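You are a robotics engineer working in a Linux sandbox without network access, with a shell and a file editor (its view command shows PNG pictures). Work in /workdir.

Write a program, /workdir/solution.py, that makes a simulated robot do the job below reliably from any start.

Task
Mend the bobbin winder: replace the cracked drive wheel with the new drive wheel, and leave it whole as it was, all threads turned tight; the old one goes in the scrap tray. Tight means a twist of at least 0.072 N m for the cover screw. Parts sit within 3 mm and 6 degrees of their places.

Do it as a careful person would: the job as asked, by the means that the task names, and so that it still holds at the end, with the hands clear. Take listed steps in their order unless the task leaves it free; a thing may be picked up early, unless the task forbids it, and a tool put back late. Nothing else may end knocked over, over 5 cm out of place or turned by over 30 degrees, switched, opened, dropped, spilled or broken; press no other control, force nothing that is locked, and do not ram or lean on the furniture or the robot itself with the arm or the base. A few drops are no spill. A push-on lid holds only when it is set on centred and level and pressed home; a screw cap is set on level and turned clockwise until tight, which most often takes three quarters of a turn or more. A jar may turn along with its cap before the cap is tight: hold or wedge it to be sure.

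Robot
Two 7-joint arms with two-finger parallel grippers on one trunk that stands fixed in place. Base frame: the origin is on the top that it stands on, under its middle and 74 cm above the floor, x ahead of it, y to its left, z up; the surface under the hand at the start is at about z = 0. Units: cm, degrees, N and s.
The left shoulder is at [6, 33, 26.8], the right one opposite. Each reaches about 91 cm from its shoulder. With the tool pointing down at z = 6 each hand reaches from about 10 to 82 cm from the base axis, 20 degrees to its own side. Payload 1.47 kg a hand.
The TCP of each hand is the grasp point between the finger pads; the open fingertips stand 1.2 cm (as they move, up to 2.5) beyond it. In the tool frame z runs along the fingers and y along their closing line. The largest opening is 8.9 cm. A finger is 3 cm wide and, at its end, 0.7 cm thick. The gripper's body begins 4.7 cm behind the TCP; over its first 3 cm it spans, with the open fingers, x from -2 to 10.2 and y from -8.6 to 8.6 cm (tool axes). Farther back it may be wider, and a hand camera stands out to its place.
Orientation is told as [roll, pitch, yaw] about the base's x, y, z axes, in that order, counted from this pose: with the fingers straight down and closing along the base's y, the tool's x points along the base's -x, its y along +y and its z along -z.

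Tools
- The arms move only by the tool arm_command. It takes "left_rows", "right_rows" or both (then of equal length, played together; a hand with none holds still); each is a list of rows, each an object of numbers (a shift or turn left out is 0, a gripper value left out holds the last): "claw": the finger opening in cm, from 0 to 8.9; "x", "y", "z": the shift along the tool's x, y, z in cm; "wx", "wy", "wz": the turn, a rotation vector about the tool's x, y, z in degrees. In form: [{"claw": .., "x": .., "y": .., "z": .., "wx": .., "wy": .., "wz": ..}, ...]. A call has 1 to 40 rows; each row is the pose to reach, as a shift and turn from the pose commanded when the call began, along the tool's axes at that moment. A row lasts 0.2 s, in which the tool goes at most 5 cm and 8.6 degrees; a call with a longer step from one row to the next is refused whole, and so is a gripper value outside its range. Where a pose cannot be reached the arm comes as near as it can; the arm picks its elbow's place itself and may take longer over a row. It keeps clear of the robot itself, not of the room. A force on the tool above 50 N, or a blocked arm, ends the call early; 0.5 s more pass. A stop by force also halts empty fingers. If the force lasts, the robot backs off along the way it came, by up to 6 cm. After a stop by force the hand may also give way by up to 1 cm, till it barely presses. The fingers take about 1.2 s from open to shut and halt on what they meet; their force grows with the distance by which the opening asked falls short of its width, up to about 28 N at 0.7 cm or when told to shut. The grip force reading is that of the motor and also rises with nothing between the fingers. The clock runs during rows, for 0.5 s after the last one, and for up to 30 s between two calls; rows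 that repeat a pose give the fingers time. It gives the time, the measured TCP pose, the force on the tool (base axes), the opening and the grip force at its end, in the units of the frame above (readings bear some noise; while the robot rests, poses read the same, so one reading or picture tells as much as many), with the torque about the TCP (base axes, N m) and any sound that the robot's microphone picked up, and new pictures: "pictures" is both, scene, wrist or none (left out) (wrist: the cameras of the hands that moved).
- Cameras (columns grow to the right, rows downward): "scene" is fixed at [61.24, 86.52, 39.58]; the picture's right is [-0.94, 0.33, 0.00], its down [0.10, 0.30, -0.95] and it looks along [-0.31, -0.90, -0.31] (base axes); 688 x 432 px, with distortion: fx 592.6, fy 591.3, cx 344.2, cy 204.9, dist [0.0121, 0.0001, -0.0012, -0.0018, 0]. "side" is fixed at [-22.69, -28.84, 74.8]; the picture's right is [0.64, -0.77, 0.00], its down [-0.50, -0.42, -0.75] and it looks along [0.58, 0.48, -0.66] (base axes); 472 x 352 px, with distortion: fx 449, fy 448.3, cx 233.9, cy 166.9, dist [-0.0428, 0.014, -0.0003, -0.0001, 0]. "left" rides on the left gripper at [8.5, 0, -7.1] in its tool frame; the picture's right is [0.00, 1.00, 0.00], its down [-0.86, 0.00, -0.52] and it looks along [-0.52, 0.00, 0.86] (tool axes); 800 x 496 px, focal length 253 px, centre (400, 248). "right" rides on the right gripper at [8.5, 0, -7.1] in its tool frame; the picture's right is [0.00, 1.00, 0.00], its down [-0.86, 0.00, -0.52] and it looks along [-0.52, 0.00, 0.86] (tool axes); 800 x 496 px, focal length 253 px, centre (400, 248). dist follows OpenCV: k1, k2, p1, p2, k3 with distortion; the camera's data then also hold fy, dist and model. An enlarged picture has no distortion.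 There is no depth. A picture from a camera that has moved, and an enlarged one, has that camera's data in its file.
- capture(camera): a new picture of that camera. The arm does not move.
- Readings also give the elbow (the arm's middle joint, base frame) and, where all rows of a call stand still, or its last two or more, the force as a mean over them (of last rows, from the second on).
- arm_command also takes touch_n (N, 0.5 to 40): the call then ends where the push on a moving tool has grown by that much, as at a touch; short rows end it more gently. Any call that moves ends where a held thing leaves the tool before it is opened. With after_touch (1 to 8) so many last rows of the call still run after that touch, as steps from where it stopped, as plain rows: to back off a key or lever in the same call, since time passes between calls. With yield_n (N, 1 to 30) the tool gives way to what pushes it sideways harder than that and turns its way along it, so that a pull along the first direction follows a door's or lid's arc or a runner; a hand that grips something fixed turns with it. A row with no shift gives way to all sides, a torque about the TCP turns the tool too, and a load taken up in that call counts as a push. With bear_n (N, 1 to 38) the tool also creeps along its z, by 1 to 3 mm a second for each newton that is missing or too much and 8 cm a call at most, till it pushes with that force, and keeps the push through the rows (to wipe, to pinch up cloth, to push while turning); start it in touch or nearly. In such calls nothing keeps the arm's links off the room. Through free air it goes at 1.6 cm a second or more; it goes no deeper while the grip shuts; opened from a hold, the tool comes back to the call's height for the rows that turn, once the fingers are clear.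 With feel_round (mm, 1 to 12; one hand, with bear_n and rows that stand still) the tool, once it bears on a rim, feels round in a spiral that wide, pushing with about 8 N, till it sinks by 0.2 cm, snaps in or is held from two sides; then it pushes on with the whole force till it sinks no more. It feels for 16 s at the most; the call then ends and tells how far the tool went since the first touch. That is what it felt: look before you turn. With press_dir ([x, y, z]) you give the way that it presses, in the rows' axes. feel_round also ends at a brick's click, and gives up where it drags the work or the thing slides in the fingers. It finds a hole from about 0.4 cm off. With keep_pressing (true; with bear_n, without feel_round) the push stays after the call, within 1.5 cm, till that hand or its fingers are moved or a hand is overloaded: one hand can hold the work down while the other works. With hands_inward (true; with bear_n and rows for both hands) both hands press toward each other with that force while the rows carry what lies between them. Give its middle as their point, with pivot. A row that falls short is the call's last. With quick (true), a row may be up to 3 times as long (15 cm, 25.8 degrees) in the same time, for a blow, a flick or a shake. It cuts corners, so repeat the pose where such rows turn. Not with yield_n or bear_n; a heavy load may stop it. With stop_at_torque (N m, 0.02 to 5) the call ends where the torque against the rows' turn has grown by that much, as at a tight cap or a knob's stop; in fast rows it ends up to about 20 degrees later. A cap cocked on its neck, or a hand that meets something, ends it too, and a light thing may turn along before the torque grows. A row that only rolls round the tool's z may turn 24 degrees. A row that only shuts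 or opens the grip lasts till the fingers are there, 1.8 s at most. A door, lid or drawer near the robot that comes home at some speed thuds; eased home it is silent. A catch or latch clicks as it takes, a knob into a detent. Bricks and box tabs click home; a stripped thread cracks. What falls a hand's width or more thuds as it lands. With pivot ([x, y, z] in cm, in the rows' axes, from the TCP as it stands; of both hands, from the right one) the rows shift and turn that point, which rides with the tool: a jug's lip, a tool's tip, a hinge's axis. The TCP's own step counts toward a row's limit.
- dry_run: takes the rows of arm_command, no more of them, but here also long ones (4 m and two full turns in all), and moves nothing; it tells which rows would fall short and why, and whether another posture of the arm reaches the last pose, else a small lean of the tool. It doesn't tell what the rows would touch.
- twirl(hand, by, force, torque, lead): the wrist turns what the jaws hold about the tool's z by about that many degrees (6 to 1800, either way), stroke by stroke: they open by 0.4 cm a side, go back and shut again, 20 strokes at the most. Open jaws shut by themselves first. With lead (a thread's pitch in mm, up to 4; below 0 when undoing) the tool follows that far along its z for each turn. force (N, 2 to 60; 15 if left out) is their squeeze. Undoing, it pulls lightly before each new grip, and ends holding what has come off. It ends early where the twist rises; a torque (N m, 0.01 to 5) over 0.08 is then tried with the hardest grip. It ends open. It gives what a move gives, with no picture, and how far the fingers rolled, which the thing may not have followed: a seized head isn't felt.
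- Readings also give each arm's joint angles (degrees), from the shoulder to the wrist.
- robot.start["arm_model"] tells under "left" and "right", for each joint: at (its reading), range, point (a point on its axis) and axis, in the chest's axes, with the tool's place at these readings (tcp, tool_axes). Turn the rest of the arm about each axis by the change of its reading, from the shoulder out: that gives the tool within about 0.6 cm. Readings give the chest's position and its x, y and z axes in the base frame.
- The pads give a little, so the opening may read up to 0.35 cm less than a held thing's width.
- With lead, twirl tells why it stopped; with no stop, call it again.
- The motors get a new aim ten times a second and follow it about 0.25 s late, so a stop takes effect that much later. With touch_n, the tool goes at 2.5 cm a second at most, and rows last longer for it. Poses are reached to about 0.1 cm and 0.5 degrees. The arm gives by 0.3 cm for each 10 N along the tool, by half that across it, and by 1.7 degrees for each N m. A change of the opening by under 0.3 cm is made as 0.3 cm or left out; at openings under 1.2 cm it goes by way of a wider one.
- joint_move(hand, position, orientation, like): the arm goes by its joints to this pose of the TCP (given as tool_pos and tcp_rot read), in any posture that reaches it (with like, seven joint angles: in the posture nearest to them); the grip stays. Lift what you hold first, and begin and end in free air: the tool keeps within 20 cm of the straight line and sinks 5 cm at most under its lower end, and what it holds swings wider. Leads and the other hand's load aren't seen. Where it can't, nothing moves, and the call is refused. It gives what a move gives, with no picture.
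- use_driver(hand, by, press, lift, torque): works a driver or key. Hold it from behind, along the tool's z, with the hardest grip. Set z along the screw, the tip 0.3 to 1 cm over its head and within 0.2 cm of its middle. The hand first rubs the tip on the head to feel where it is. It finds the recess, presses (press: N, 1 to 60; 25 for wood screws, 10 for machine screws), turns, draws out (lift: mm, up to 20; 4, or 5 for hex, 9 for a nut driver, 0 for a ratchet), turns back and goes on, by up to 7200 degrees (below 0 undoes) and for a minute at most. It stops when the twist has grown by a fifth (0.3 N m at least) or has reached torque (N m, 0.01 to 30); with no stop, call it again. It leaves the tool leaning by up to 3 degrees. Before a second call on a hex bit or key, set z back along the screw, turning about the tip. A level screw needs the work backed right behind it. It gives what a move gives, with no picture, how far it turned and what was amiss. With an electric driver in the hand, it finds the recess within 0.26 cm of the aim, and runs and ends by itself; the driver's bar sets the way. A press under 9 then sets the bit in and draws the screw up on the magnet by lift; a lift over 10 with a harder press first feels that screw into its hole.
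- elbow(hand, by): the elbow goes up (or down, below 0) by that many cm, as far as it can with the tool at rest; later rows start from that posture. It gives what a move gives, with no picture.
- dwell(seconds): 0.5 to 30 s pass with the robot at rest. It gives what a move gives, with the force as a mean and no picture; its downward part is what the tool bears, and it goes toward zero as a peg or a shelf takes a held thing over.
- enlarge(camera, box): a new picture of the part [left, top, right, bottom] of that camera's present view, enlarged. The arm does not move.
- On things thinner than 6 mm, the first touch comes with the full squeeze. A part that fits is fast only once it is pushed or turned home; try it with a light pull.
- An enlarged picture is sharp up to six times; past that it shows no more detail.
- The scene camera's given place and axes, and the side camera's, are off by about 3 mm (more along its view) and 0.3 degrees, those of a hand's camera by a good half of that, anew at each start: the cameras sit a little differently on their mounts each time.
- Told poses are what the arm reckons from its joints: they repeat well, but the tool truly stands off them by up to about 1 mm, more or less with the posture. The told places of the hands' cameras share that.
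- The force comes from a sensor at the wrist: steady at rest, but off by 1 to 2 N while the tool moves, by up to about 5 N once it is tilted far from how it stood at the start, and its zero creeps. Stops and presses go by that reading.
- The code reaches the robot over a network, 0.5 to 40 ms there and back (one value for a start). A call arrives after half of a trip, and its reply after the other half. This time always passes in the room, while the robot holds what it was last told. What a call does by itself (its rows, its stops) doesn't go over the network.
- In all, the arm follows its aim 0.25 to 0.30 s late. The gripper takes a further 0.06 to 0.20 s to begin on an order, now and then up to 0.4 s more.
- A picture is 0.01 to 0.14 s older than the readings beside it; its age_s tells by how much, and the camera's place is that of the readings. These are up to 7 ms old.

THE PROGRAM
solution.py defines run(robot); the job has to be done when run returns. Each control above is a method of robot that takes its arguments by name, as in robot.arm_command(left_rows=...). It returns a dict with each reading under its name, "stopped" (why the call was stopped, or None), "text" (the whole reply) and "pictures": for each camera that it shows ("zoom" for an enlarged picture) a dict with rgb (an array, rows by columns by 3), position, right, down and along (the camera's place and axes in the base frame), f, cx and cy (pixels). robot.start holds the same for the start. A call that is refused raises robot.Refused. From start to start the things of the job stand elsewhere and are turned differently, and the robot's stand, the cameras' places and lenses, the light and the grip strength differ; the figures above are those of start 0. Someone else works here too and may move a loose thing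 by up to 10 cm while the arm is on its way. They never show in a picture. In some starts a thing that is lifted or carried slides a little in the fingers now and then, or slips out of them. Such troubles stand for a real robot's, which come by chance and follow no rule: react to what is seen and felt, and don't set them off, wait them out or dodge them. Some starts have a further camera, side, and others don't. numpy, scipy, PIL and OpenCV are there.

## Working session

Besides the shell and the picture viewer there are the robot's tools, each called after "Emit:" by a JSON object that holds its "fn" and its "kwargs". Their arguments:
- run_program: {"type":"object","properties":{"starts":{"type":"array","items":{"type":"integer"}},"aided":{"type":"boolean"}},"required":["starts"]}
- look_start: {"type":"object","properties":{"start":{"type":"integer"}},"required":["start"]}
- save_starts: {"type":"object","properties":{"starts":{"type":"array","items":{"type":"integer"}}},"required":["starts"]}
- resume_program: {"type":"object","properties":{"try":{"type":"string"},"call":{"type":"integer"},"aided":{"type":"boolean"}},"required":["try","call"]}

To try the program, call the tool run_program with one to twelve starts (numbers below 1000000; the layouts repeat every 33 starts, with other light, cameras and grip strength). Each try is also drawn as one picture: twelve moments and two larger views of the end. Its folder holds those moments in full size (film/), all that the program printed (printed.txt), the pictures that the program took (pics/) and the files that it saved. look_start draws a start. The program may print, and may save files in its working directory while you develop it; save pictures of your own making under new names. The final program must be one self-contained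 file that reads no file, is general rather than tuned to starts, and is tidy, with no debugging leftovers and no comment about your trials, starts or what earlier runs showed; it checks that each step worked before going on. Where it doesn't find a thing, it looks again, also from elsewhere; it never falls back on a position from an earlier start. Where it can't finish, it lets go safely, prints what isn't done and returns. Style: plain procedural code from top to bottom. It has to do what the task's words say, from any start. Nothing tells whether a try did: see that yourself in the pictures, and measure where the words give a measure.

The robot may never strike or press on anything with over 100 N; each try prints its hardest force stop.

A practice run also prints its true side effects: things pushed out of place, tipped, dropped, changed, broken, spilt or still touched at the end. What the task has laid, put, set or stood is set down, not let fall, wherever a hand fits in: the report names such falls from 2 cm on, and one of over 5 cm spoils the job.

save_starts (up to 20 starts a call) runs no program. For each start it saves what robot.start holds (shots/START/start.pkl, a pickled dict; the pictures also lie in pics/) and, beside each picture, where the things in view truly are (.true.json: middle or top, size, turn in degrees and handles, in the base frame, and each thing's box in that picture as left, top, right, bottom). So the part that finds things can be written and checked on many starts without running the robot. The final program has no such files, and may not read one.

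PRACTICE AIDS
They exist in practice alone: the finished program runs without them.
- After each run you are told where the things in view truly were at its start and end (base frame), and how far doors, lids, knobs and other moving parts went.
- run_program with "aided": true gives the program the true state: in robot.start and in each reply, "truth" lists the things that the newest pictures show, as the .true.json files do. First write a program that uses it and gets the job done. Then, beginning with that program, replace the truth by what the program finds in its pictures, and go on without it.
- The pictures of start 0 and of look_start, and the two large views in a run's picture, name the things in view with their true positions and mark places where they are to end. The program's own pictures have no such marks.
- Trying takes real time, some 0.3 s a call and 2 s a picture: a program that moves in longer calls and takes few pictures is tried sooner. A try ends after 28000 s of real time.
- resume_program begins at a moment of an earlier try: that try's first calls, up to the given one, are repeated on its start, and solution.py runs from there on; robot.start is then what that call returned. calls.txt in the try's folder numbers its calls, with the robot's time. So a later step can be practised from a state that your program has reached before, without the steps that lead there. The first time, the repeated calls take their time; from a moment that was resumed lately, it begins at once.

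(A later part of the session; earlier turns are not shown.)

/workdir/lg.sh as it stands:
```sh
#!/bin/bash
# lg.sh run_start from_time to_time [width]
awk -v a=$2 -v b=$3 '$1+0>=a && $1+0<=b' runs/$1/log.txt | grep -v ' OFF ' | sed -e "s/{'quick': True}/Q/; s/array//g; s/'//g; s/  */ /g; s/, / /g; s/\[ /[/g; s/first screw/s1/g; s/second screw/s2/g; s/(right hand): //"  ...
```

```bash
cd /workdir && sed -n 1,440p src/p4.py
```

```text
# ---------------------------------------------------------------- looking

def wide_view(hand='right'):
    call('capture', camera=hand)
    return dict(now['pictures'][hand], hand=hand, fingers=fingers(*tool_pose()))


def zoom(points, margin):
    """An enlarged picture of these points and what is round them, from the right hand's camera."""
    eye, axes = compose(tool_pose(), (LENS_PLACE, LENS_AXES))
    points = np.vstack([points + margin * side * axis for axis in axes.T[:2] for side in (-1, 1)])
    size = np.array([800, 496])
    pixels = np.clip(project(dict(eye=eye, axes=axes, f=253.0, middle=size / 2), points), 0, size)
    low, high = pixels.min(0), pixels.max(0)
    half = size / 2 * max(1 / 5, *(high - low) / size)
    middle = np.clip((low + high) / 2, half, size - half)
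    call('enlarge', camera='right', box=np.round(np.r_[middle - half, middle + half]).astype(int).tolist())
    return dict(now['pictures']['zoom'], hand='right', fingers=fingers(*tool_pose()))


def close_up(names, margin=0.8):
    return zoom(outlines([name for name in names if name != 'body'], tool_pose()[0])[0], margin)


def slacks_of(name):
    """How far a thing, and each part on it, may be off the pose that is noted for it."""
    level = (0.4, 0.4, 0.02, 0, 0, 3 * (name in ('winder', 'stand', 'cover')))
    slacks = {name: level if tilt_of(pose_of(name)[1]) < 2 else (0.4, 0.4, 0.04, 2, 2, 5)}
    for part in family(name)[1:]:
        lean = 0 if name == 'winder' else 2 if part == 'driver' else 6
        slacks[part] = FIXED if part == 'body' else (0.04, 0.04, 0.02, lean, lean, 0.7 * (part == 'cover'))
    return slacks


def best_fit(picture, slacks, starts, enough=GOOD_MATCH):
    """Fit from one first shift after another, until the edges match well. Returns the share and the changes."""
    best = -1.0, None
    for start in starts:
        changes, shares = fit([picture], slacks, np.array(start, float))
        if shares['all'] > best[0]:
            best = shares['all'], changes
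        if best[0] > enough:
            break
    return best


def measure(name, **looser):
    """Measure a thing and the parts on it, if it is about where it is thought to be."""
    slacks = dict(slacks_of(name), **looser)
    share, changes = best_fit(close_up(slacks), slacks, NUDGES)
    if share > FAIR_MATCH:
        adopt(changes)
    return share > FAIR_MATCH


def spot(name, pictures, middle, reach):
    """Find a thing by its colours, near the middle."""
    score, pose = max((search([picture], name, middle, reach) for picture in pictures), key=lambda hit: hit[0])
    if score > 0.2:
        attach(name, 'table', pose)
    return score > 0.2


def recognise_screw(name, at):
    """Look for a screw's silhouette. One that points away from the camera may be standing on its head."""
    picture = zoom(at + 0.6 * UP, 2.0)
    score, (middle, axes) = search([picture], 'lying screw', at, 1.0, at[2])
    away = abs(wrap(heading(axes[:, 0]) - heading(middle - picture['position']))) < 15
    if score > FAIR_MATCH and away and (name in lost or tilt_of(pose_of(name)[1]) > 120):
        attach(name, 'table', (middle - 0.58 * axes[:, 0], DOWN))
    elif score > FAIR_MATCH:
        attach(name, 'table', resting(name, middle, axes @ turn(RESTS[name][0])))
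    return score > FAIR_MATCH


def recognise(name, at):
    """Look closely whether a thing lies about this place, in any of the ways that it can."""
    def guess(axes):
        attach(name, 'table', resting(name, at, axes))
        shift, score = best_shift(picture, name, grid(ROUND, width / 2, width / 20).reshape(-1, 3), blur=length / 32)
        return score, pose_of(name)[0] + shift, axes
    if name in SCREWS:
        return recognise_screw(name, at)
    (_, width, length), before, found = np.sort(size_of(name)), where[name], []
    picture = zoom(at + 0.6 * UP, 0.9 * length)
    for rest in RESTS[name]:
        yaws = range(0, 180, 8) if name == 'cover' else range(0, 360, 8) if rest[1] % 180 else [0]
        for _, *pose in sorted((guess(spin(yaw) @ turn(rest)) for yaw in yaws), key=lambda hit: -hit[0])[:2]:
            for slack, doubt in (((0.02, 0, 0), 0.0), ((0.3, 6, 6), 0.1)):      # lying flat, or propped on something
                attach(name, 'table', pose)
                changes, shares = fit([picture], {name: (0.5, 0.5, *slack, 6)}, ZERO, np.geomspace(width / 8, 0.04, 6))
                adopt(changes)
                points = outlines([name], tool_pose()[0])[0]
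                if (shares['all'] - doubt > GOOD_MATCH and np.linalg.norm(changes[name][:3]) < length / 4
                        and visible([], points, camera(picture)).mean() > 0.8 and points[:, 2].min() > at[2] - 0.25):
                    found.append((shares['all'] - doubt + shares['count'] / 600, where[name]))
    _, (support, at, axes) = max(found + [(0, before)], key=lambda hit: hit[0])
    is_reversed = name == 'cover' and axes[:, 0] @ before[2][:, 0] < 0      # its two ends look alike
    where[name] = support, at, axes @ spin(180 * is_reversed)
    return bool(found)


def find(name, reach):
    """Look for a thing from where the hand is."""
    if name not in RESTS:
        return spot(name, [wide_view()], pose_of(name)[0], reach)
    if not any(recognise(name, at) for at in strays(wide_view(), name)[:6]):
        return False
    lost.discard(name)
    if span(pose_of(name)[0], pose_of('winder')[0]) < 0.4:
        attach(name, 'winder')
    return True


def locate(name):
    """Measure a thing from where the hand is, or else look around for it."""
    at, axes = pose_of(name)
    if is_lying(name):
        return recognise(name, at - resting(name, ZERO, axes)[0]) or find(name, 16)
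    if name == 'stand' and in_hand() and slant() < -45:     # out of a level hand's sight, but bolted down
        return True
    if name in SHAPE and measure(name):
        return True
    return find(name, 16) and (name not in SHAPE or measure(name))


def lookout(azimuth, out, roll=0.0, height=40.0, hand='right'):
    return BASE[hand] + spin(azimuth)[:, 0] * out + height * UP, attitude(azimuth + 180 + roll, 12)


def hunt(name):
    """Look for a thing from high up: first around its last place, then all over the table."""
    at = pose_of(name)[0]
    azimuth, out = heading(at - BASE['right']), np.clip(span(at, BASE['right']), 26, 60)
    nearby = [(azimuth, out, roll, 28) for roll in (0, -80, 80)]
    for view in nearby + LOOKOUTS:
        if route('right', lookout(*view)):
            travel([lookout(*view)], claw=None if in_hand() else 8.8)
            if find(name, 25 if view in nearby else 60):
                return True
    return False


def approach(target, goal, options, opening, rise, back=0.0):
    """Choose how to get at the target, go over it and measure it. Returns the chosen option."""
    for _ in range(5):
        option = choose(options(), goal, opening, target, rise)
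        before, (at, axes) = pose_of(target)[0], drawn_back(goal(*option), rise)
        arm = at + back * spin(yaw_of(axes))[:, 0] - before
        travel(((before + spin(angle) @ arm, spin(angle) @ axes) for angle in (0, 45, -45, 90, -90, 135, -135)),
               claw=None if in_hand() else opening)
        if not locate(target):
            if not hunt(target):
                raise Mishap(f'the {target} is nowhere to be seen')
        elif span(before, pose_of(target)[0]) < 1.2 and has_room(goal(*option), opening, target):
            return option
    raise Mishap(f'cannot get a good look at the {target}')


def check_screw(name):
    """Measure how the held screw sits in the fingers; it may have swung far about their closing line."""
    def guess(angle, aside=0):
        tilted = turn([0, angle, 0]) @ turn([aside, 0, 0]) @ DOWN
        where[name] = 'hand', at + 0.25 * (tilted - axes)[:, 2], tilted
        shift, score = best_shift(picture, name, slides @ tool_pose()[1].T)
        return score, ('hand', where[name][1] + shift @ tool_pose()[1], tilted)

    def refined(hold):
        where[name] = hold
        changes, shares = fit([picture], {name: (0.1, 0.1, 0.04, 4, 2, 0)}, ZERO, (0.1, 0.07, 0.04, 0.03))
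        adopt(changes)
        return shares['all'], shares['count'], where[name]
    picture, (_, at, axes) = close_up([name], 1.0), where[name]
    noted = np.degrees(np.arctan2(-axes[0, 2], -axes[2, 2]))
    slides = np.array([(x, y, 0) for x in np.arange(-1, 1.01, 0.02) for y in np.arange(-0.1, 0.11, 0.02)])
    hits = [refined(guess(noted)[1])]
    if hits[0][0] < 0.8:
        guesses = [guess(noted + swing, aside) for swing in range(-96, 97, 4) for aside in (0, -5, 5)]
        hits += [refined(hold) for _, hold in sorted(guesses, key=lambda hit: -hit[0])[:12]]
    share, _, hold = max(hits, key=lambda hit: hit[0] + hit[1] / 400)
    if share < (GOOD_MATCH + FAIR_MATCH) / 2:
        where[name] = 'hand', at, axes
        raise Mishap(f'cannot see how the {name} sits in the fingers')
    where[name] = hold
    if tilt_of(axes.T @ hold[2]) > 15:
        raise Mishap(f'the {name} has swung in the fingers')


def check_hold():
    """Measure how the held thing sits in the fingers."""
    name = in_hand()
    picture, yaw = close_up([name], 2.0 if name == 'driver' else 1.0), 1.5 * (name == 'cover' or slant() < -45)
    depth = BULK[name][0][2] - GRIP[name][1]
    shifts = [(x, 0, z) for x in (0, 0.4, -0.4) for z in (0, -0.3, 0.3, -0.6, 0.6, 1.0, 1.4, 1.9, 2.5) if z < depth]
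    share, changes = best_fit(picture, {name: (0.6, 0.15, 1.5, 0.7, 6, yaw)}, shifts, 0.88)
    if name != 'driver':
        firm = best_fit(picture, {name: (0.2, 0.15, 0.03, 0.7, 1.5, yaw)}, [ZERO])
        share, changes = firm if firm[0] > share - 0.06 else (share, changes)
    if share < (GOOD_MATCH if name == 'driver' else FAIR_MATCH):
        raise Mishap(f'cannot see how the {name} sits in the fingers')
    adopt(changes)


def survey():
    """Find everything on the table, and move the left hand out of the way."""
    for hand in BASE:
        aim[hand] = tool_pose(hand)
        move(raised(aim[hand], max(0, 34 - aim[hand][0][2])), hand)
    azimuth = max(-42, heading(aim['left'][0] - BASE['left']))
    travel((lookout(azimuth, out, hand='left') for out in (32, 36, 28)), 'left')
    views[:] = [wide_view('left')]
    wanted = ['winder', 'tray', 'stand', 'new wheel']
    for view in LOOKOUTS:
        if wanted and route('right', lookout(*view)):
            travel([lookout(*view)])
            views.append(wide_view())
            wanted = [name for name in wanted if not spot(name, views[-2:], (28, -10), 50)]
    if wanted:
        raise Mishap('cannot see the ' + ' or the '.join(wanted))
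    find_leaflet()
    where['driver'] = 'stand', SEAT['driver'] * UP, LEVEL
    where['body'] = 'winder', ZERO, LEVEL
    for name in ('old wheel', 'cover', 'collar', 'bobbin'):
        where[name] = 'winder', SEAT[name] * UP, LEVEL
    for name, x in SCREWS.items():
        where[name] = 'winder', np.array([x, 0, HEAD_TIGHT]), LEVEL
    rest_left()


def find_leaflet():
    """Find the leaflet; the wall runs close behind it, along the table like the screwdriver's stand."""
    first = [dict(now['robot'].start['pictures'][hand], hand=hand) for hand in BASE]
    score, (at, axes) = search(views + first, 'leaflet', (30, -10), 50)
    if score < 0.15:
        raise Mishap('cannot see where the leaflet stands')
    attach('leaflet', 'table', (at, axes))
    along = spin(square_to('stand', heading(axes[:, 0])))
    corners = [at + axes @ [x, 19.3, 0] for x in (-21, 21)]
    attach('wall', 'table', (max(corners, key=lambda corner: corner @ along[:, 1]), along))


def rest_left():
    """Take the left hand to where it is least in the way."""
    def crowding(pose):
        return sum(max(0, 33 - span(pose[0], pose_of(name)[0])) for name in ('winder', 'tray', 'new wheel'))
    rests = [lookout(azimuth, out, 0, 42, 'left') for out in (44, 37, 30) for azimuth in range(-50, 61, 10)]
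    travel(sorted((pose for pose in rests if has_room(pose, 12, 'winder')), key=crowding), 'left', 0)


def calibrate():
    """Learn how the right camera sits on its mount, by looking at the winder from three sides."""
    def goal(yaw, lean):
        return at_height(pose_of('winder')[0], 18), attitude(yaw, lean)
    middle, _ = approach('winder', goal, lambda: stances(pose_of('winder')[0]), 8.8, 0)
    pictures = [close_up(family('winder'))]
    for side in (1, -1):
        travel(goal(middle + side * angle, 0) for angle in (115, 90, 60, 30, 0))
        pictures.append(close_up(family('winder')))
    fit_mount(pictures)


def fit_mount(pictures):
    """Shift the camera so that these pictures agree on the winder's place, then refine by all their edges."""
    slacks, starts = slacks_of('winder'), sorted(grid(ROUND, 1.0, 0.5).reshape(-1, 3), key=np.linalg.norm)
    seen = np.array([best_fit(picture, slacks, starts, 0.8)[1]['winder'][:3] for picture in pictures])
    axes = np.array([camera(picture)['axes'] for picture in pictures])
    shift = np.linalg.lstsq(np.vstack(axes - axes.mean(0)), np.hstack(seen.mean(0) - seen), rcond=0.2)[0]
    adopt({'mount': np.r_[shift, ZERO], 'winder': np.r_[(seen + axes @ shift).mean(0) * (1, 1, 0), ZERO]})
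    changes, shares = fit(pictures, dict(slacks, mount=np.full(6, 0.2)))
    if shares['all'] < GOOD_MATCH:
        raise Mishap('the winder does not look the same from all sides')
    adopt(changes)


# ---------------------------------------------------------------- taking and putting

def upright(axes):
    """The lean of these axes, without their yaw."""
    return axes @ spin(-heading(axes[:, 0]))


def yaws_on(name, *angles):
    """Yaws of the hand at these angles to a thing's length, either way round."""
    return [heading(pose_of(name)[1][:, 0]) + half + angle for half in (0, 180) for angle in angles]


def square_to(name, yaw):
    return min(yaws_on(name, 0), key=lambda other: abs(wrap(other - yaw)))


def opening_for(name):
    return GRIP[name][2] + is_lying(name) * (3 * ('wheel' in name) + 0.6 * (name in SCREWS))


def grasp_options(name):
    """The stances in which a thing can be gripped. A lying one is best taken with the camera toward its top."""
    support, (at, axes) = where[name][0], pose_of(name)
    if name == 'cover' and abs(axes[2, 0]) < 0.7:
        return stances(at, (0,), yaws_on(name, 0), 180 if support == 'table' else 165)
    if is_lying(name):
        askew = (180, 0, 90, -90, 150, -150, 30, -30)[:8 if size_of(name).max() < 5 else 2]
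        return stances(at) if tilt_of(axes) > 165 else [(heading(axes[:, 2]) + angle, 0) for angle in askew]
    if name in SCREWS:
        return stances(at, (SCREW_LEAN,), yaws_on(support, *range(0, 180, 15)))
    if support == 'stand':
        return stances(at, (0,), yaws_on(name, 0, 90))
    if support == 'winder':
        return stances(at, (0,), yaws_on(support, 0, -25, 25)) if 'wheel' in name else stances(at)
    return stances(at, (0, -12, 12)) + stances(at, (-22, 22, -27, -32, -40), range(0, 360, 8))


def grasp_pose(name, yaw, lean=0.0):
    """Where the tool has to be to grip a thing. A lying one is gripped near its top, or else on the camera's side."""
    at, axes = pose_of(name)
    if name == 'cover' or is_lying(name):
        yaw = min((option[0] for option in grasp_options(name)), key=lambda other: abs(wrap(other - yaw)))
    if is_lying(name):
        low, high = bounds(name, spin(-yaw) @ axes)
        length, width, _ = high - low
        along, across, _ = (spin(-yaw) @ axes)[:, 2]
        aside = 1.05 * length if name in SCREWS and abs(across) < 0.25 else max(0, length / 2 - 2.6)
        way = 1 if along > 0.5 else -1
        tips = at_height((low + high) / 2, max(low[2] + 0.1, high[2] - 3))
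        return at + spin(yaw) @ (tips + (way * aside, 0, fingertip(width))), attitude(yaw)
    width, height, _ = GRIP[name]
    tool, aside = attitude(yaw, lean) if name in SCREWS else upright(axes) @ attitude(yaw, lean), min(0.7, 0.4 * width)
    point = np.array([-aside * np.sign(lean), 0, fingertip(width)])
    return at + axes[:, 2] * (height + (1.5 - aside) * abs(np.sin(np.radians(lean)))) - tool @ point, tool


def carry_pose(at, yaw):
    """The tool's pose that brings the held thing upright to this place."""
    return compose((at, spin(yaw)), inverse(where[in_hand()][1:]))


def put_pose(place, yaw, lean):
    """The tool's pose in which the held thing, or else a finger beside it, comes down on this place."""
    (_, offset, axes), tool = where[in_hand()], attitude(yaw, lean)
    at = resting(in_hand(), place, tool @ axes)[0] - tool @ offset
    return at_height(at, max(at[2], place[2] - min(hand_points(now['held width'])[0] @ tool[2]))), tool


def grip(name, pose):
    """Come down round a thing from above and take hold of it."""
    at, axes = pose_of(name)
    width = size_of(name, pose[1].T @ axes)[1] if is_lying(name) else GRIP[name][0]
    over = at[2] + bounds(name, axes)[1][2] + 0.6 + fingertip(width) - pose[0][2]
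    travel([drawn_back(pose, over + 2.5)], claw=opening_for(name))
    make_reachable(pose)
    if not move(drawn_back(pose, over)):
        move(pose, shift=0.5, touch_n=5)
    if aim['right'][0][2] > pose[0][2] + 0.3:
        raise Mishap(f'the fingers do not get down round the {name}')
    set_claw(0)
    now['held width'] = now['right_width']
    if now['held width'] < 0.3:
        lose(name)
    is_askew = abs(axes[:, 2] @ pose[1][:, 1]) > 0.25
    if name in lost or abs(now['held width'] - width) > 0.25 + (0.7 if is_askew else 0.08) * width:
        raise Mishap(f'the fingers did not close on the {name}')
    twist = yaw_of(axes.T @ tool_pose()[1])
    twisted[name] = twisted.get(name, 0) + twist
    attach(name, 'hand', (at, axes if name == 'cover' and is_lying(name) else axes @ spin(twist)))


def let_go(name, support, pose):
    """Open the fingers, draw them off, and look whether the thing has stayed where it was put."""
    attach(name, support, pose)
    set_claw(max(GRIP[name][2], now['held width'] + 1.1))
    move(drawn_back(aim['right'], BULK[name][0][2] - GRIP[name][1] + 4.5))
    if tilt_of(pose[1]) > 0.1 and support == 'table':
        lose(name)
    elif best_fit(close_up([name]), {name: (0.4, 0.4, 0.2, 2, 2, 3 * (name == 'cover'))}, NUDGES)[0] < FAIR_MATCH:
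        raise Mishap(f'the {name} has not stayed where it was put')


def drag(name):
    """Draw a thing that cannot be gripped into the open, with the shut fingers pressed on its top."""
    def top():
        at, axes = pose_of(name)
        return at + at_height(middle_of(name, axes), bounds(name, axes)[1][2])

    def goal(yaw, lean, sideways):
        tool = spin(yaw) @ turn([sideways, lean, 0]) @ DOWN
        return top() - tool @ [-np.clip(0.9 * lean, -1.3, 1.3), -0.5 * np.sign(sideways), fingertip(0)], tool

    def options():
        return [(*stance, sideways) for sideways in (0, -15, 15, -28, 28)
                for stance in stances(top(), (0, -22) if sideways else (0, -1, 1, -22, 22), range(0, 360, 30))]

    def worth(way):
        points = outlines([name], tool_pose()[0])[0][::4]
        gaps = room(points + np.linspace(0.1, 1, 10)[:, None, None] * way, family(name)).min(1)
        return min(gaps[-1], span(top() + way, BASE['right']) - 18, 6) + 10 * min(*gaps, 0.3) - span(way, ZERO) / 10
    pose = goal(*approach(name, goal, options, 0, 6.0))
    travel([raised(pose, 1.2)])
    move(raised(pose, -0.6), shift=0.2, touch_n=4)
    ways = [length * spin(angle)[:, 0] for length in (5, 10, 15) for angle in range(0, 360, 10)]
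    for way in sorted(ways, key=worth, reverse=True):
        line = steps(aim['right'], [(aim['right'][0] + way - 0.35 * UP, pose[1])], 2.5)
        if all(has_room(raised(pose, 0.4), 0, name) for pose in line) and reachable(('right', line)):
            move(raised(aim['right'], -0.15))
            move(line[-1], shift=0.4, touch_n=15)
            break
    move(raised(aim['right'], 6))
    lose(name)


def take(name):
    """Pick a thing up from wherever it is, or draw it to where it can be picked up."""
    def goal(yaw, lean):
        return grasp_pose(name, yaw, lean)
    if name in lost and not (find(name, 16) or hunt(name)):
        raise Mishap(f'the {name} is nowhere to be seen')
    support = where[name][0]
    target = name if support in ('table', 'tray') else support
    try:
        option = approach(target, goal, lambda: grasp_options(name), opening_for(name),
                          8.0 if size_of(name).max() > 4 else 6.5)
    except Cramped:
        if target != name:
            raise
        return drag(name)
    pose, grasp = pose_of(name), goal(*option)
    foot = pose[0][2] + bounds(name, pose[1])[0][2]
    rise = {'winder': SPINDLE_TIP, 'stand': STAND_TOP}.get(support, foot + 1.0) + 1.2 - foot
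    grip(name, grasp)
    if (name in SCREWS or not option[1]) and move(raised(aim['right'], rise), shift=0.4, touch_n=12):
        move(grasp)
        let_go(name, support, pose)
        if name in SCREWS:
            unwound[name] -= 360
        raise Mishap(f'the {name} does not come free')
    if option[1]:
        move(drawn_back(aim['right'], 8.0), shift=1.5)


def set_down(name, pose, support, floor):
    travel([raised(pose, 2.2)])
    make_reachable(raised(pose, -0.3))
```

```bash
cd /workdir && sed -n 441,900p src/p4.py
```

```text
    move(raised(pose, -0.5), shift=0.25, touch_n=3)
    at, axes = pose_of(name)
    askew = tilt_of(axes) > 5 and support == 'table'
    let_go(name, support, (at, axes) if askew else (at_height(at, floor), spin(heading(axes[:, 0]))))


def park(name, away=0.0):
    """Set the held thing down on a free part of the table, as nearly upright as the hand can lean.

    One that cannot stand is laid down. One that lies the wrong way round in the fingers is turned for a better grip.
    """
    wanted = -slant() if slant() < 45 else 0
    if name in (*SCREWS, 'driver'):
        wanted = 0 if 45 < abs(slant()) < 135 else 90
    leans = sorted({min(wanted, most) for most in (90, 78, 70, 64, 56)}, reverse=True)
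    spots = [at for at in free_spots(max(2.2, 0.55 * size_of(name).max())) if span(at, pose_of(name)[0]) >= away]
    options = [(at, yaw, lean) for lean in leans for at in spots for yaw, _ in stances(at)[:6]]
    option = choose(options, put_pose, GRIP[name][2], name, 5.0)
    set_down(name, put_pose(*option), 'table', 0.0)


def scrap(name):
    """Lay the held thing in the middle of the scrap tray."""
    def goal(yaw, lean):
        return put_pose(at_height(pose_of('tray')[0], TRAY_FLOOR), yaw, lean)
    option = approach('tray', goal, lambda: stances(pose_of('tray')[0], (0, -12, 12, -22, 22)), GRIP[name][2], 14.0)
    set_down(name, goal(*option), 'tray', TRAY_FLOOR)


def feel_in(goal, slack):
    """Lower the held thing to within the slack of its goal; where it catches, feel round for the way on."""
    for _ in range(3):
        move((at_height(aim['right'][0], goal[0][2] - 0.3), goal[1]), shift=0.2, touch_n=4)
        if tool_pose()[0][2] > goal[0][2] + slack:
            play('right', [aim['right']] * 4, bear_n=9, feel_round=3, press_dir=(-goal[1][2]).tolist())
        if tool_pose()[0][2] < goal[0][2] + slack:
            return


def insert(name, support, place):
    """Stand the held screw in a hole, so that its top comes to this place on the support."""
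    def top():
        return compose(pose_of(support), (np.array(place), LEVEL))

    def goal(yaw, _):
        spare = (slant() > -30) * (slant() - np.clip(slant(), -8, 20))      # more lean would dip a finger's corner
        axes = spin(yaw) @ turn([0, spare, 0])
        return compose((top()[0] + 1.3 * (axes[:, 2] - UP), axes), inverse(where[name][1:]))

    def options():
        return stances(top()[0], (0,), yaws_on(support, *range(0, 180, 10)))
    target = 'winder' if support == 'cover' else support
    option = approach(target, goal, options, GRIP[name][2], 7.0, max(0, -0.08 * slant()))
    travel([drawn_back(raised(goal(*option), 1.2), 2.0)])
    check_screw(name)
    move(raised(goal(*option), 1.3))
    feel_in(goal(*option), 0.25)
    check_screw(name)
    if pose_of(name)[0][2] > top()[0][2] + 0.3:
        raise Mishap(f'the {name} does not go into its hole')
    let_go(name, target, top())


def stow(name):
    """Stand the held screw in a spare hole."""
    taken = [where[other] for other in SCREWS]
    for support, place in HOLDERS:
        if not any(other == support and span(at, place) < 1 for other, at, _ in taken):
            try:
                return insert(name, support, place)
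            except Cramped:
                continue
    raise Mishap(f'the hand cannot get at a spare hole for the {name}')


def put_in(name):
    """Stand the held screw on its thread, through the cover."""
    insert(name, 'cover', (SCREWS[name] * np.sign(where['cover'][2][0, 0]), 0, HEAD_FREE - SEAT['cover']))
    unwound[name] = THREAD


def line_up_cover():
    """Turn the held cover on its seat until its holes are over the posts."""
    slacks = {'winder': (0.2, 0.2, 0.1, 0.5, 0.5, 1), 'body': FIXED, 'cover': (0.1, 0.05, 0.03, 0.3, 0.7, 0.5)}
    for count in range(8):
        share, changes = best_fit(close_up(['cover']), slacks, 0.4 * np.array(NUDGES), 0.9)
        winder_yaw, cover_yaw = (heading(pose_of(name, changes)[1][:, 0]) for name in ('winder', 'cover'))
        swing = wrap(2 * (winder_yaw - cover_yaw)) / 2
        if share > FAIR_MATCH and abs(swing) < 0.4 + 0.1 * count:
            return
        move((aim['right'][0], spin(np.clip(swing, -2, 2)) @ aim['right'][1]))
    raise Mishap('the cover does not line up with the posts')


def seat(name):
    """Put the held part onto the spindle, or the screwdriver into its stand."""
    support, top = ('stand', STAND_TOP) if name == 'driver' else ('winder', SPINDLE_TIP)

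    def options():
        yaws = yaws_on(support, *((0, -25, 25) if name == 'new wheel' else range(0, 180, 20)))
        if name in ('cover', 'driver') and slant() > -45:     # the same way round as before, if that can be done
            yaws = yaws_on(support, twisted[name])[:1 if now['mishaps'] < 3 else 2]
        return stances(pose_of(support)[0], (0,), yaws)

    def goal(yaw, _):
        return carry_pose(at_height(pose_of(support)[0], SEAT[name]), square_to(support, yaw) if name == 'cover' else yaw)
    entry = top - SEAT[name]
    back = {'cover': 9, 'new wheel': 2.5}.get(name, -0.1 * slant())
    option = approach(support, goal, options, GRIP[name][2], entry + 4, back)
    travel([raised(goal(*option), entry + 2.5)])
    check_hold()
    move(raised(goal(*option), entry + 1))
    slack = {'collar': 1.0, 'driver': 1.0, 'cover': 0.25}.get(name, 0.35)
    make_reachable(raised(goal(*option), -0.5))
    feel_in(goal(*option), slack)
    at = pose_of(name)[0]
    if at[2] - SEAT[name] > slack:
        raise Mishap(f'the {name} does not go down to its seat')
    if name == 'cover':
        line_up_cover()
    let_go(name, support, (at_height(pose_of(support)[0], at[2] if name == 'collar' else SEAT[name]),
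                           pose_of(support)[1]))
    del twisted[name]


# ---------------------------------------------------------------- the collar

def way_to_hold(angle, yaw):
    """Poses of the leaning left hand, from beside the winder till its shut fingers are on the cover."""
    at, axes = pose_of('winder')
    tool = attitude(yaw, -45)
    hold = at + axes @ spin(angle) @ [4.3, 0, 8.4] - tool @ [1.5, 0, fingertip(0)]
    return [(hold + spin(yaw) @ [-back, 0, up], tool) for back, up in ((8, 5), (4, 3.5), (0, 1.5), (0, 0))]


def pull_plans():
    """Ways for the left hand to hold the winder down that leave the right hand room to pull.

    Each is the left hand's way, the right hand's stance, and where the right hand waits meanwhile.
    """
    at, axes = pose_of('winder')
    holds = [(angle, veer, heading(axes[:, 0]) + angle + veer + 180)
             for angle in (28, -28, 152, -152) for veer in (0, -20, 20, -40, 40, -55, 55)]

    def effort(hold):
        _, veer, yaw = hold
        return abs(abs(roll_at('left', at, yaw)) - 135) + 0.5 * abs(roll_at('right', at, yaw + 180)) + 1.2 * abs(veer)
    for angle, _, yaw in sorted(holds, key=effort):
        way = way_to_hold(angle, yaw)
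        left = all(has_room(pose, 0, 'winder') for pose in way) and route('left', way[0], way[1:])
        for stance in stances(at, (0,), yaw + np.arange(140, 221, 10)) if left else ():
            pose = grasp_pose('collar', *stance)
            left_tips = (carried(hand_points(0)[0], way[3:]) - pose[0]) @ pose[1]
            right = (box_distance(left_tips, ROUND, (1.5, 3.3)).min() > 0.45 and has_room(pose, 4.8, 'winder')
                     and route('right', raised(pose, 10), [pose]))
            if right and reachable(('left', left + way[1:]), ('right', right + [pose])):
                yield way, stance, aim['right']
            elif right and reachable(('right', right), ('left', left + way[1:]), ('right', [pose])):
                yield way, stance, right[-1]


def pull_collar():
    """Pull the collar off the spindle while the left hand holds the winder down."""
    def goal(yaw, lean):
        return grasp_pose('collar', yaw, lean)
    now['snapped'] = False
    if now['mishaps']:
        approach('winder', goal, lambda: grasp_options('collar'), GRIP['collar'][2], 8.0)
    azimuth = heading(pose_of('winder')[0] - BASE['right'])
    travel(lookout(azimuth - aside, 36, 0, 28) for aside in (60, 45, 30))
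    way, stance, waiting = pick(pull_plans(), 'the left hand cannot get at the winder to hold it down')
    travel([waiting], claw=GRIP['collar'][2])
    travel(way[:1], 'left')
    try:
        if play('left', steps(aim['left'], way[1:3])):
            raise Mishap('the left hand was stopped on its way to the winder')
        if not press('left', 30) or np.linalg.norm(tool_pose('left')[0] - way[3][0]) > 0.8:
            raise Mishap('the left hand does not bear on the cover')
        grip('collar', goal(*approach('winder', goal, lambda: [stance], GRIP['collar'][2], 10.0)))
        move(raised(aim['right'], 3.8), shift=0.25)
        if pose_of('collar')[0][2] < SPINDLE_TIP:
            raise Mishap('the collar does not come off')
        move(raised(aim['right'], 6))
    finally:
        move(raised(tool_pose('left'), 2.0), 'left')
        play('left', steps(aim['left'], way[1::-1]))
    travel([waiting])
    rest_left()


def press_collar():
    """Press the collar home with the fingertips."""
    def goal(yaw, lean):
        return at_height(pose_of('winder')[0], pose_of('collar')[0][2] + 0.89 + fingertip(1.2)), attitude(yaw, lean)
    option = approach('winder', goal, lambda: stances(pose_of('winder')[0]), 1.3, 6.0)
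    move(raised(goal(*option), 0.8))
    press('right', 39)
    move(raised(goal(*option), 6.0), claw=4.8)
    where['collar'] = 'winder', SEAT['collar'] * UP, LEVEL
    if not measure('winder', collar=(0.01, 0.01, 0.4, 0, 0, 0)) or where['collar'][1][2] > SEAT['collar'] + 0.15:
        raise Mishap('the collar is not home')


# ---------------------------------------------------------------- the screws

def turning(goal, first, last, rise=0.0):
    """Poses that turn the hand about a screw from one yaw to another, and rise by so much on the way."""
    shares = np.linspace(0, 1, int(abs(last - first) / 23) + 2)[1:]
    return [raised(goal(first + share * (last - first), 0), share * rise) for share in shares]


def roll(poses, claw=None):
    """Set the fingers, if an opening is given, and then turn the hand through these poses."""
    stopped = play('right', [aim['right']] * (claw is not None) + steps(aim['right'], poses, 6, 25), claw, quick=True)
    if stopped and SLIPPED not in stopped:
        raise Mishap('the hand was stopped while it turned a screw')


def go_over(name, goal):
    """Bring the hand over a screw, with its wrist free to turn either way. Returns its yaw."""
    def options():
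        at = pose_of(name)[0]
        return sorted(stances(at), key=lambda stance: abs(roll_at('right', at, stance[0])))
    yaw, _ = approach('winder', goal, options, GRIP[in_hand() or name][2], 3.5)
    call('elbow', hand='right', by=30)
    return yaw


def feel_head():
    """Touch the screw under the hand with shut fingers, and draw back. Returns the fingertips' height on it."""
    set_claw(0)
    move(raised(aim['right'], -1.7), shift=0.1, touch_n=3)
    height = tool_pose()[0][2] - fingertip(0)
    move(raised(aim['right'], 3.0))
    return height


def spin_screw(name, target):
    """Turn a screw with the fingertips, stroke after stroke, until it is unwound by the target angle."""
    width, _, opening = GRIP[name]
    way, shift = 1 if target > 0 else -1, np.zeros(3)

    def goal(yaw, _):
        return at_height(pose_of(name)[0], COVER_TOP + fingertip(opening)) + shift, attitude(yaw)
    yaw = middle = go_over(name, goal)
    move(raised(goal(yaw, 0), 1.3))
    move(raised(goal(yaw, 0), -0.4), shift=0.15, touch_n=3)
    shift[2] = aim['right'][0][2] - 0.02 - goal(yaw, 0)[0][2]
    if abs(shift[2]) > 0.25:
        raise Mishap(f'the fingers do not get down round the {name}')
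    first, last = (yaw + side * next((by for by in (120, 90, 60, 30)
                                      if reachable(('right', turning(goal, yaw, yaw + side * (by + 10))))), 0)
                   for side in (-way, way))
    for _ in range(40):
        end = yaw + way * np.clip(way * (target - unwound[name]), 0, way * (last - yaw))
        for poses, claw in (([], 0), (turning(goal, yaw, end, PITCH * (end - yaw) / 360), None)):
            roll(poses, claw)
            held = abs(now['right_width'] - width) < 0.2
            shift[:2] += held * (tool_pose()[0] - goal(yaw, 0)[0])[:2]
        end = (yaw + end) / 2 + wrap(yaw_of(tool_pose()[1]) - (yaw + end) / 2)
        unwound[name] += (end - yaw) * (1 if held else 0.5)
        if way * (target - unwound[name]) < 20:
            break
        roll([raised(pose, 0.2) for pose in turning(goal, end, first)] + [goal(first, 0)], opening)
        yaw = first
    roll([raised(pose, 0.2) for pose in turning(goal, end, middle)] + [raised(goal(middle, 0), 1.5)], opening)
    top = COVER_TOP + feel_head() - goal(yaw, 0)[0][2] + fingertip(opening)
    is_up = top > (HEAD_TIGHT + HEAD_FREE) / 2
    where[name] = 'winder', np.array([SCREWS[name], 0, HEAD_FREE if is_up else HEAD_TIGHT]), LEVEL
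    if top < HEAD_TIGHT - 0.25:
        lose(name)
        raise Mishap(f'the {name} is not in its hole')
    if is_up != (way > 0):
        unwound[name] = 0 if way > 0 else THREAD
        raise Mishap(f'the {name} does not turn with the fingers')


def drive(name, angle):
    """Turn a screw with the screwdriver by this angle at most, or in till it is tight. Returns the last twist."""
    def goal(yaw, _):
        return carry_pose(pose_of(name)[0], yaw)

    def twist():
        return now['right_wrist_torque'][2] - twist_at_rest

    def turn_by(by):
        roll([raised(goal(heading(pose_of('driver')[1][:, 0]) + by, 0), -RECESS - PRESS)])
    yaw = go_over(name, goal)
    check_hold()
    travel([raised(goal(yaw - angle / 4, 0), 1.2)])
    twist_at_rest = now['right_wrist_torque'][2]
    move(raised(goal(yaw - angle / 4, 0), -RECESS - PRESS), shift=0.2, touch_n=4)
    if pose_of('driver')[0][2] > pose_of(name)[0][2] + 0.25:
        raise Mishap(f'the screwdriver does not get down to the {name}')
    turned = 0
    while turned < abs(angle) and twist() < TIGHT:
        by = 4 if twist() > 0.06 else 10
        turn_by(by * np.sign(angle))
        turned += by
    reached = twist()
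    for _ in range(10):
        if abs(twist()) > 0.035:    # a twisted tip sticks in the screw
            turn_by(3 * np.sign(twist()))
    if move(raised(aim['right'], 0.5), shift=0.15) or move(raised(aim['right'], 3.5), shift=0.3, touch_n=6):
        raise Mishap(f'the screwdriver sticks in the {name}')
    return reached


def undo(name):
    """Turn a screw out of its thread, and leave it standing in the cover. A stiff one needs the screwdriver first."""
    if now['mishaps'] and not unwound[name]:
        get('driver')
        drive(name, 160)
        get(None)
    spin_screw(name, THREAD + 120)


def run_in(name):
    """Turn a screw in with the fingers. One that has left its hole is put back first."""
    if where[name][0] != 'winder':
        get(name)
        put_in(name)
    spin_screw(name, -60)


def tighten(name):
    if not any(drive(name, -160) >= TIGHT for _ in range(3)):
        raise Mishap(f'the {name} is not tight yet')


# ---------------------------------------------------------------- the job

def get(name):
    """Have this thing upright in the hand, or nothing."""
    for _ in range(12):
        if in_hand() and (in_hand() != name or not (-30 < slant() < 45 if name in SCREWS else abs(slant()) < 8)):
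            put_away()
        if in_hand() == name:
            return
        if name in SCREWS and where[name][0] == 'winder' and unwound[name] < THREAD:
            undo(name)
        elif name == 'collar' and where[name][0] == 'winder':
            pull_collar()
        else:
            take(name)
    raise Mishap(f'cannot get a good hold of the {name}')


def put_away():
    name = in_hand()
    if name not in (*SCREWS, 'driver') or not -110 < slant() < 45:
        park(name)
    elif name in SCREWS:
        stow(name)
    else:
        seat(name)


def recover():
    """After a mishap: get the right hand clear, and take a fresh hold of what it has."""
    name = in_hand()
    if not name:
        set_claw(min(8.8, now['right_width'] + 3))
    move(raised(aim['right'], np.clip(25 - aim['right'][0][2], 0, 5)), touch_n=10)
    call('elbow', hand='right', by=30)
    if name not in (None, 'driver', *SCREWS) or (name in SCREWS and now['mishaps'] == 3):
        park(name)
    if 'body' in where and aim['left'][0][2] < 30:
        travel(lookout(azimuth, 36, 0, 28) for azimuth in (0, -20, 20, -40))
        rest_left()


def attempt(thing, action, part=None):
    """Take a thing and do something with it; after a mishap, try again."""
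    for count in range(TRIES):
        now['mishaps'] = count
        try:
            get(thing)
            return action(*filter(None, [part or thing]))
        except Mishap as mishap:
            if count == TRIES - 1:
                raise
            print(f'Trying again: {mishap}.')
            try:
                recover()
            except Mishap as another:
                print(f'Also, {another}.')


def give_up():
    """Put down what the right hand holds, and take the hand clear."""
    for put in (seat if in_hand() == 'driver' else stow if in_hand() in SCREWS else park, park):
        try:
            if in_hand():
                put(in_hand())
        except Mishap as mishap:
            print(f'Also, {mishap}.')
    if in_hand():
        move(raised(aim['right'], -pose_of(in_hand())[0][2]), shift=0.5, touch_n=4)
        attach(in_hand(), 'table')
    set_claw(min(8.8, now['right_width'] + 2))
    move(raised(aim['right'], 8.0), touch_n=10)


STEPS = [
    ('find the things', None, survey),
    ('measure the winder', None, calibrate),
    ('take the bobbin off', 'bobbin', park),
    ('pull the collar off', 'collar', park),
    ('take the first screw out', 'first screw', stow),
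    ('take the second screw out', 'second screw', stow),
    ('take the cover off', 'cover', park),
    ('lay the cracked wheel in the scrap tray', 'old wheel', scrap),
    ('fit the new wheel', 'new wheel', seat),
    ('put the cover on', 'cover', seat),
    ('put the second screw in', 'second screw', put_in),
    ('put the first screw in', 'first screw', put_in),
    ('run the first screw in', None, run_in, 'first screw'),
    ('run the second screw in', None, run_in, 'second screw'),
    ('tighten the first screw', 'driver', tighten, 'first screw'),
    ('tighten the second screw', 'driver', tighten, 'second screw'),
    ('put the screwdriver back', 'driver', seat),
    ('put the collar on', 'collar', seat),
    ('press the collar home', None, press_collar),
    ('put the bobbin on', 'bobbin', seat),
]


def run(robot):
    now.update(robot.start, robot=robot)
    for k, (_, *step) in enumerate(STEPS):
        try:
            attempt(*step)
        except Mishap as mishap:
            give_up()
            print(f'Stopped: {mishap}. Not done:', '; '.join(later[0] for later in STEPS[k:]) + '.')
            return
    move(raised(aim['right'], 8.0))
    print('The bobbin winder is mended.')
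```

```bash
cd /workdir && cat dev.py && cat tmp.py && cat fs.sh && cat rec.py && ls runs | tail -5
```

```text
# ================================================================ development layer
import pickle as _pk, time as _time, traceback as _tb
np.set_printoptions(precision=2, suppress=True, linewidth=220)
_log = open('log.txt', 'w'); _n = [0]; _calls = [0]
def L(*a):
    print('%6.1f #%d' % (now.get('time_s', 0), _calls[0]), *a, file=_log); _log.flush()
def _truth(names=None):
    return [(t['name'][-9:], t.get('centre'), t['yaw'], t.get('tilt')) for t in now.get('truth') or [] if 'centre' in t and (not names or any(n in t['name'] for n in names))]
_call = call
def call(control, **a):
    _call(control, **a); _calls[0] += 1
    if control == 'arm_command':
        h = 'left' if 'left_rows' in a else 'right'
        extra = [l for l in now['text'].split('\n') if not l.startswith(('left', 'right', 'chest', 'time', 'stopped', 'taken'))]
        L('   ', h[0], len(a[h + '_rows']), {k: v for k, v in a.items() if 'rows' not in k and k != 'press_dir'} or '', now[h + '_tool_pos'], now[h + '_tcp_rot'], 'F', now[h + '_ft_force'], 'T', now[h + '_wrist_torque'][2], 'w', now[h + '_width'], 'el', round(now[h + '_elbow'][2]), 'J7', round(now[h + '_joint angles'][6]),
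          ('held', pose_of(in_hand())[0]) if in_hand() else '', (now['stopped'] or '').replace('the force on the tool changed by as much as was asked; the commanded', 'TOUCH#').split('#')[0][:150], extra or '')
    elif control == 'elbow': L('    elbow', now[a['hand'] + '_elbow'])
_follow = follow_aim
def follow_aim(hand, poses, stopped, pressed):
    at, axes = tool_pose(hand); _follow(hand, poses, stopped, pressed)
    if not stopped and (np.linalg.norm(at - poses[-1][0]) > .15 and np.linalg.norm(force(hand)) < 2.5): L('        OFF', at - poses[-1][0], rotvec(poses[-1][1].T @ axes))
_reach = reachable
class _Robot:
    def __init__(s, r): s.r = r; s.last = ''
    def __getattr__(s, k): return getattr(s.r, k)
    def dry_run(s, **a):
        try: out = s.r.dry_run(**a); s.last = out['text']; return out
        except s.r.Refused as e: s.last = 'REFUSED ' + str(e); raise
def reachable(*legs):
    ok = _reach(*legs); _calls[0] += 1
    if not ok:
        t = ' '.join(now['robot'].last.split()); t = t[t.find('('):][:90] if '(' in t else t[:150]
        L('      unreachable', [(h[0], len(p)) for h, p in legs], legs[0][1][-1][0], round(yaw_of(legs[0][1][-1][1])), t)
    return ok
def _store(p, tag):
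    if 'id' not in p:
        _n[0] += 1; p['id'] = '%03d_%s' % (_n[0], tag.replace(' ', '_'))
        q = {k: v for k, v in p.items() if k not in ('tone', 'colours', 'rgb')}
        q.update(png=cv2.imencode('.png', p['rgb'])[1], where=dict(where), mount=mount.copy(), state={k: v for k, v in now.items() if k.startswith(('right', 'left'))}, truth=now.get('truth'))
        _pk.dump(q, open(p['id'] + '.pkl', 'wb'))
    return p['id']
_fit = fit
def fit(pictures, slacks, *a, **k):
    ids = [_store(p, list(slacks)[0]) for p in pictures]
    c, s = _fit(pictures, slacks, *a, **k)
    L('  fit', ids[-1], *(a or ''), {n: round(float(v), 2) for n, v in s.items()}, *[(n, v[:6 if np.abs(v[3:]).max() > .01 else 3]) for n, v in c.items() if np.abs(v).max() > .02])
    _pk.dump((slacks, c), open(ids[-1] + '.fit%d' % (slacks[list(slacks)[0]][2] > .5), 'wb'))
    return c, s
_search = search
def search(pictures, name, *a, **k):
    ids = [_store(p, 'wide') for p in pictures]; s, pose = _search(pictures, name, *a, **k)
    L('  search', name, ids[-1], round(s, 2), pose[0], round(heading(pose[1][:, 0]))); return s, pose
_measure = measure
def measure(name, **k):
    ok = _measure(name, **k)
    L('  measured', name, ok, pose_of(name)[0], round(heading(pose_of(name)[1][:, 0]), 1), [round(float(where[s][1][2]), 2) for s in SCREWS], _truth(['cover', 'collar', 'bobbin', 'wheel'] if name == 'winder' else [name.split()[-1]])); return ok
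_bs = best_shift
def best_shift(picture, name, *a, **k):
    _store(picture, name); return _bs(picture, name, *a, **k)
_fh = feel_head
def feel_head():
    h = _fh(); L('  HEAD', round(h, 2)); return h
_attempt = attempt
_marks = []
def attempt(*step):
    L('STEP', step[0], step[1].__name__, step[2:]); _marks.append(round(now['time_s']))
    if STOP_AT and len(_marks) > STOP_AT: raise Mishap('(dev stop)')
    _pk.dump(dict(where=dict(where), mount=mount.copy(), aim=dict(aim), step=len(_marks) - 1, twisted=dict(twisted), unwound=dict(unwound)), open('step%02d.state' % (len(_marks) - 1), 'wb'))
    return _attempt(*step)
_recover = recover
def recover():
    L('MISHAP', _tb.format_exc().splitlines()[-1])
    now['robot'].capture(camera='scene'); _calls[0] += 1
    now['truth'] = now['robot'].capture(camera='right').get('truth'); _calls[0] += 1
    L('   truth', _truth()); print('  t', now['time_s'], 'step', len(_marks) - 1); _recover()
_run = run
def run(robot):
    t0 = _time.process_time()
    try: _run(_Robot(robot))
    except Exception: L(_tb.format_exc()); print(_tb.format_exc()[-200:])
    L('END', _marks); print('t', now['time_s'], 'cpu', round(_time.process_time() - t0))
STOP_AT = 0
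def resume(folder, step):
    global STEPS
    import glob
    st = _pk.load(open('/workdir/runs/%s/step%02d.state' % (folder, step), 'rb'))
    where.update({k.replace('pins', 'body'): v for k, v in st['where'].items()}); mount[:] = st['mount']; aim.update(st['aim']); twisted.update(st.get('twisted', {})); unwound.update(st.get('unwound', {}))
    for f in sorted(glob.glob('/workdir/runs/%s/00[1-5]_wide.pkl' % folder)):
        p = _pk.load(open(f, 'rb')); p['rgb'] = cv2.imdecode(p['png'], 1); views.append(p)
    _marks.extend([0] * step); STEPS = STEPS[step:]
# ---- injected drops
DROPS = {}      # thing -> list of lift numbers at which the fingers are opened on the way
SEED = 0
_lifts = {}; _armed = []
_grip = grip
def grip(name, pose):
    _grip(name, pose); _armed.clear()
    if abs(slant()) < 28 and now['mishaps'] == 0:
        _lifts[name] = _lifts.get(name, 0) + 1
        if _lifts[name] in DROPS.get(name, ()): _armed.append(name)
_play = play
def play(hand, poses, claw=None, **o):
    if _armed and hand == 'right' and o.get('quick') and len(poses) > 3 and in_hand() == _armed[0]:
        name = _armed.pop(); rng = np.random.default_rng(int(abs(now['robot'].start['right_tool_pos'][0]) * 100) + len(name) + SEED + _lifts[name])
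        k = min(len(poses), int(rng.integers(2, 8))); part = poses[:k + 2]
        rows = as_rows(hand, part)
        for r in rows[k - 1:]: r['claw'] = min(8.8, now['right_width'] + 1.5)
        call('arm_command', right_rows=rows, quick=True); aim[hand] = tool_pose()
        L('DROP', name, k); _play(hand, [aim[hand]], 0)
    return _play(hand, poses, claw, **o)
_rec = recognise
def recognise(name, at):
    global L
    keep = L; L = lambda *a: None; t0 = _time.process_time()
    try: ok = _rec(name, at)
    finally: L = keep
    p, ax = pose_of(name); lo, hi = bounds(name, LEVEL)
    _pk.dump((name, at), open('%03d.rec' % _n[0], 'wb'))
    L('  RECOG', _n[0], name, at, ok, *((p + ax @ (lo + hi) / 2, round(tilt_of(ax))) if ok else ''), [t[1::2] for t in _truth([name.split()[-1] if name in SCREWS else name.replace('new ', 'new drive ').replace('old ', 'cracked drive ')]) if t[0][-4:] == name[-4:]], 'cpu %.1f' % (_time.process_time() - t0)); return ok
_strays = strays
def strays(picture, name):
    t0 = _time.process_time(); r = _strays(picture, name); L('  STRAYS', _store(picture, 'wide'), name, len(r), *r[:4], 'cpu %.1f' % (_time.process_time() - t0)); return r
for _f in ('take', 'park', 'drag', 'insert', 'seat', 'hunt'):
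    def _w(*a, _g=globals()[_f], _f=_f):
        L(' >', _f, *a, round(slant()) if in_hand() else ''); return _g(*a)
    globals()[_f] = _w
_cs = check_screw
def check_screw(name):
    global L, fit
    keep = L; L = lambda *a: None; f0 = fit; sh = []; b = where[name][1]
    def spy(*a, **k):
        r = f0(*a, **k); sh.append(round(float(r[1]['all']), 2)); return r
    fit = spy
    try: _cs(name)
    finally:
        L = keep; fit = f0; at, ax = pose_of(name); t = _truth(['cover screw'])
        L('  SCREW', _n[0], sh[0], max(sh), round(slant()), where[name][1] - b, at - .8 * ax[:, 2], min(t, key=lambda x: span(x[1], at))[1::2] if t else '')
from off2 import *
for f in sorted(glob.glob('runs/076_start123/*_wide.pkl')):
    if not 14<int(os.path.basename(f)[:3])<60: continue
    p=load(f)
    if p['f']>300: continue
    S.lost.add('first screw'); r=S.strays(p,'first screw'); print(f[-12:],[k for k,a in enumerate(r) if S.span(a,(11.9,-5.4))<1],len(r))
#!/bin/bash
# compact view: fs.sh run t0 t1 [width]
./lg.sh $1 $2 $3 400 | grep -v " fit " | sed -E 's/\[?stops so far.*//; s/^ *([0-9]+)\.[0-9]/\1/; s/touch_n: /t/; s/stopped in row/row/; s/ T / T/; s/ w / w/; s/ el / e/; s/ J7 / J/; s/\(held \((.*)\)\)/h\1/' | cut -c1-${4:-170}
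"""offline test of recognise: python3 rec.py GLOB [name]"""
from off2 import *
import multiprocessing as mp, time
KEY={'new wheel':'new drive','old wheel':'cracked','first screw':'cover screw','second screw':'cover screw','cover':'wheel cover','collar':'collar','driver':'screwdriver'}
def tr(p,name): return [t for t in p.get('truth') or [] if 'centre' in t and (t['name']=='bobbin' if name=='bobbin' else KEY[name] in t['name'])]
def one(f):
    cv2.setNumThreads(1)
    name,at=pickle.load(open(f,'rb')); p=load(glob.glob(f[:-4]+'_*.pkl')[0]); S.lost.clear(); S.lost.add(name)
    S.zoom=lambda *a:p; sh=[]; _fit=S.fit
    def fit(*a,**k):
        c,s=_fit(*a,**k); sh.append((s['all'],S.pose_of(name,c))); return c,s
    _se=S.search
    def search(*a):
        s,q=_se(*a); sh.append((s,S.resting(name,q[0],q[1]@S.turn(S.RESTS[name][0])))); return s,q
    S.search=search; S.fit=fit; t0=time.process_time(); ok=S.recognise(name,at); S.fit=_fit; S.search=_se; t0=time.process_time()-t0
    best=max(sh,key=lambda h:h[0])
    if not ok: S.attach(name,'table',best[1])
    q,ax=S.pose_of(name); lo,hi=S.bounds(name,S.LEVEL); c=q+ax@(lo+hi)/2
    ts=tr(p,name); near=min([S.span(t['centre'],at) for t in ts]+[99]); err=min([np.linalg.norm(t['centre']-c) for t in ts]+[99])
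    if 0: print(round(err,2),round(S.wrap(S.heading(ax[:,2]))),end=' | ')
    im=overlay(p,[name])
    if 'screw' in name:
        x,y=S.project(S.camera(p),at); h=1.6*p['f']/np.linalg.norm(at-p['position']); k=150/h; M=np.float32([[k,0,150-k*x],[0,k,150-k*y]])
        raw=cv2.warpAffine(p['rgb'][...,::-1].copy(),M,(300,300),flags=cv2.INTER_CUBIC); im=raw.copy(); cam=S.camera(p); pts=S.outlines([name],cam['eye'])[0]
        for u in S.project(cam,pts[S.visible(S.solids_of([name]),pts,cam)]): cv2.circle(im,tuple(np.round(M@np.r_[u,1]).astype(int)),1,(255,0,255),-1)
        im=np.hstack([raw,im])
    cv2.putText(im,'%s %.2f'%(f[5:-4],best[0]),(5,25),0,.9,(0,255,255),2)
    return f,name,at,bool(ok),best[0],near,err,im,t0
if __name__=='__main__':
    fs=[f for f in sorted(glob.glob('runs/%s.rec'%sys.argv[1])) if len(sys.argv)<3 or sys.argv[2] in pickle.load(open(f,'rb'))[0]]
    R=mp.Pool(2).map(one,fs); ims=[]; n=dict(TP=0,FP=0,FN=0,TN=0)
    for f,name,at,ok,s,near,err,im,t in R:
        size=S.size_of(name).max(); k=('TP' if err<min(.6,size/6) else 'FP') if ok else ('FN' if near<max(size/3+.3,1) else 'TN'); n[k]+=1
        if k[0]=='F' and near<99: print(k,f[5:-4],name,at,'%.2f near %.1f err %.1f'%(s,near,err)); ims.append(im)
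    print(n,'cpu %.1f'%np.mean([r[-1] for r in R]),'TP shares',np.sort([r[4] for r in R if r[3] and r[6]<.6])[:8],'other',np.sort([r[4] for r in R if r[6]>.6])[-8:])
    if ims: sheet(ims[:12],'/tmp/v.png',3,480)
076_start119
076_start122
076_start123
076_start124
076_start125
```

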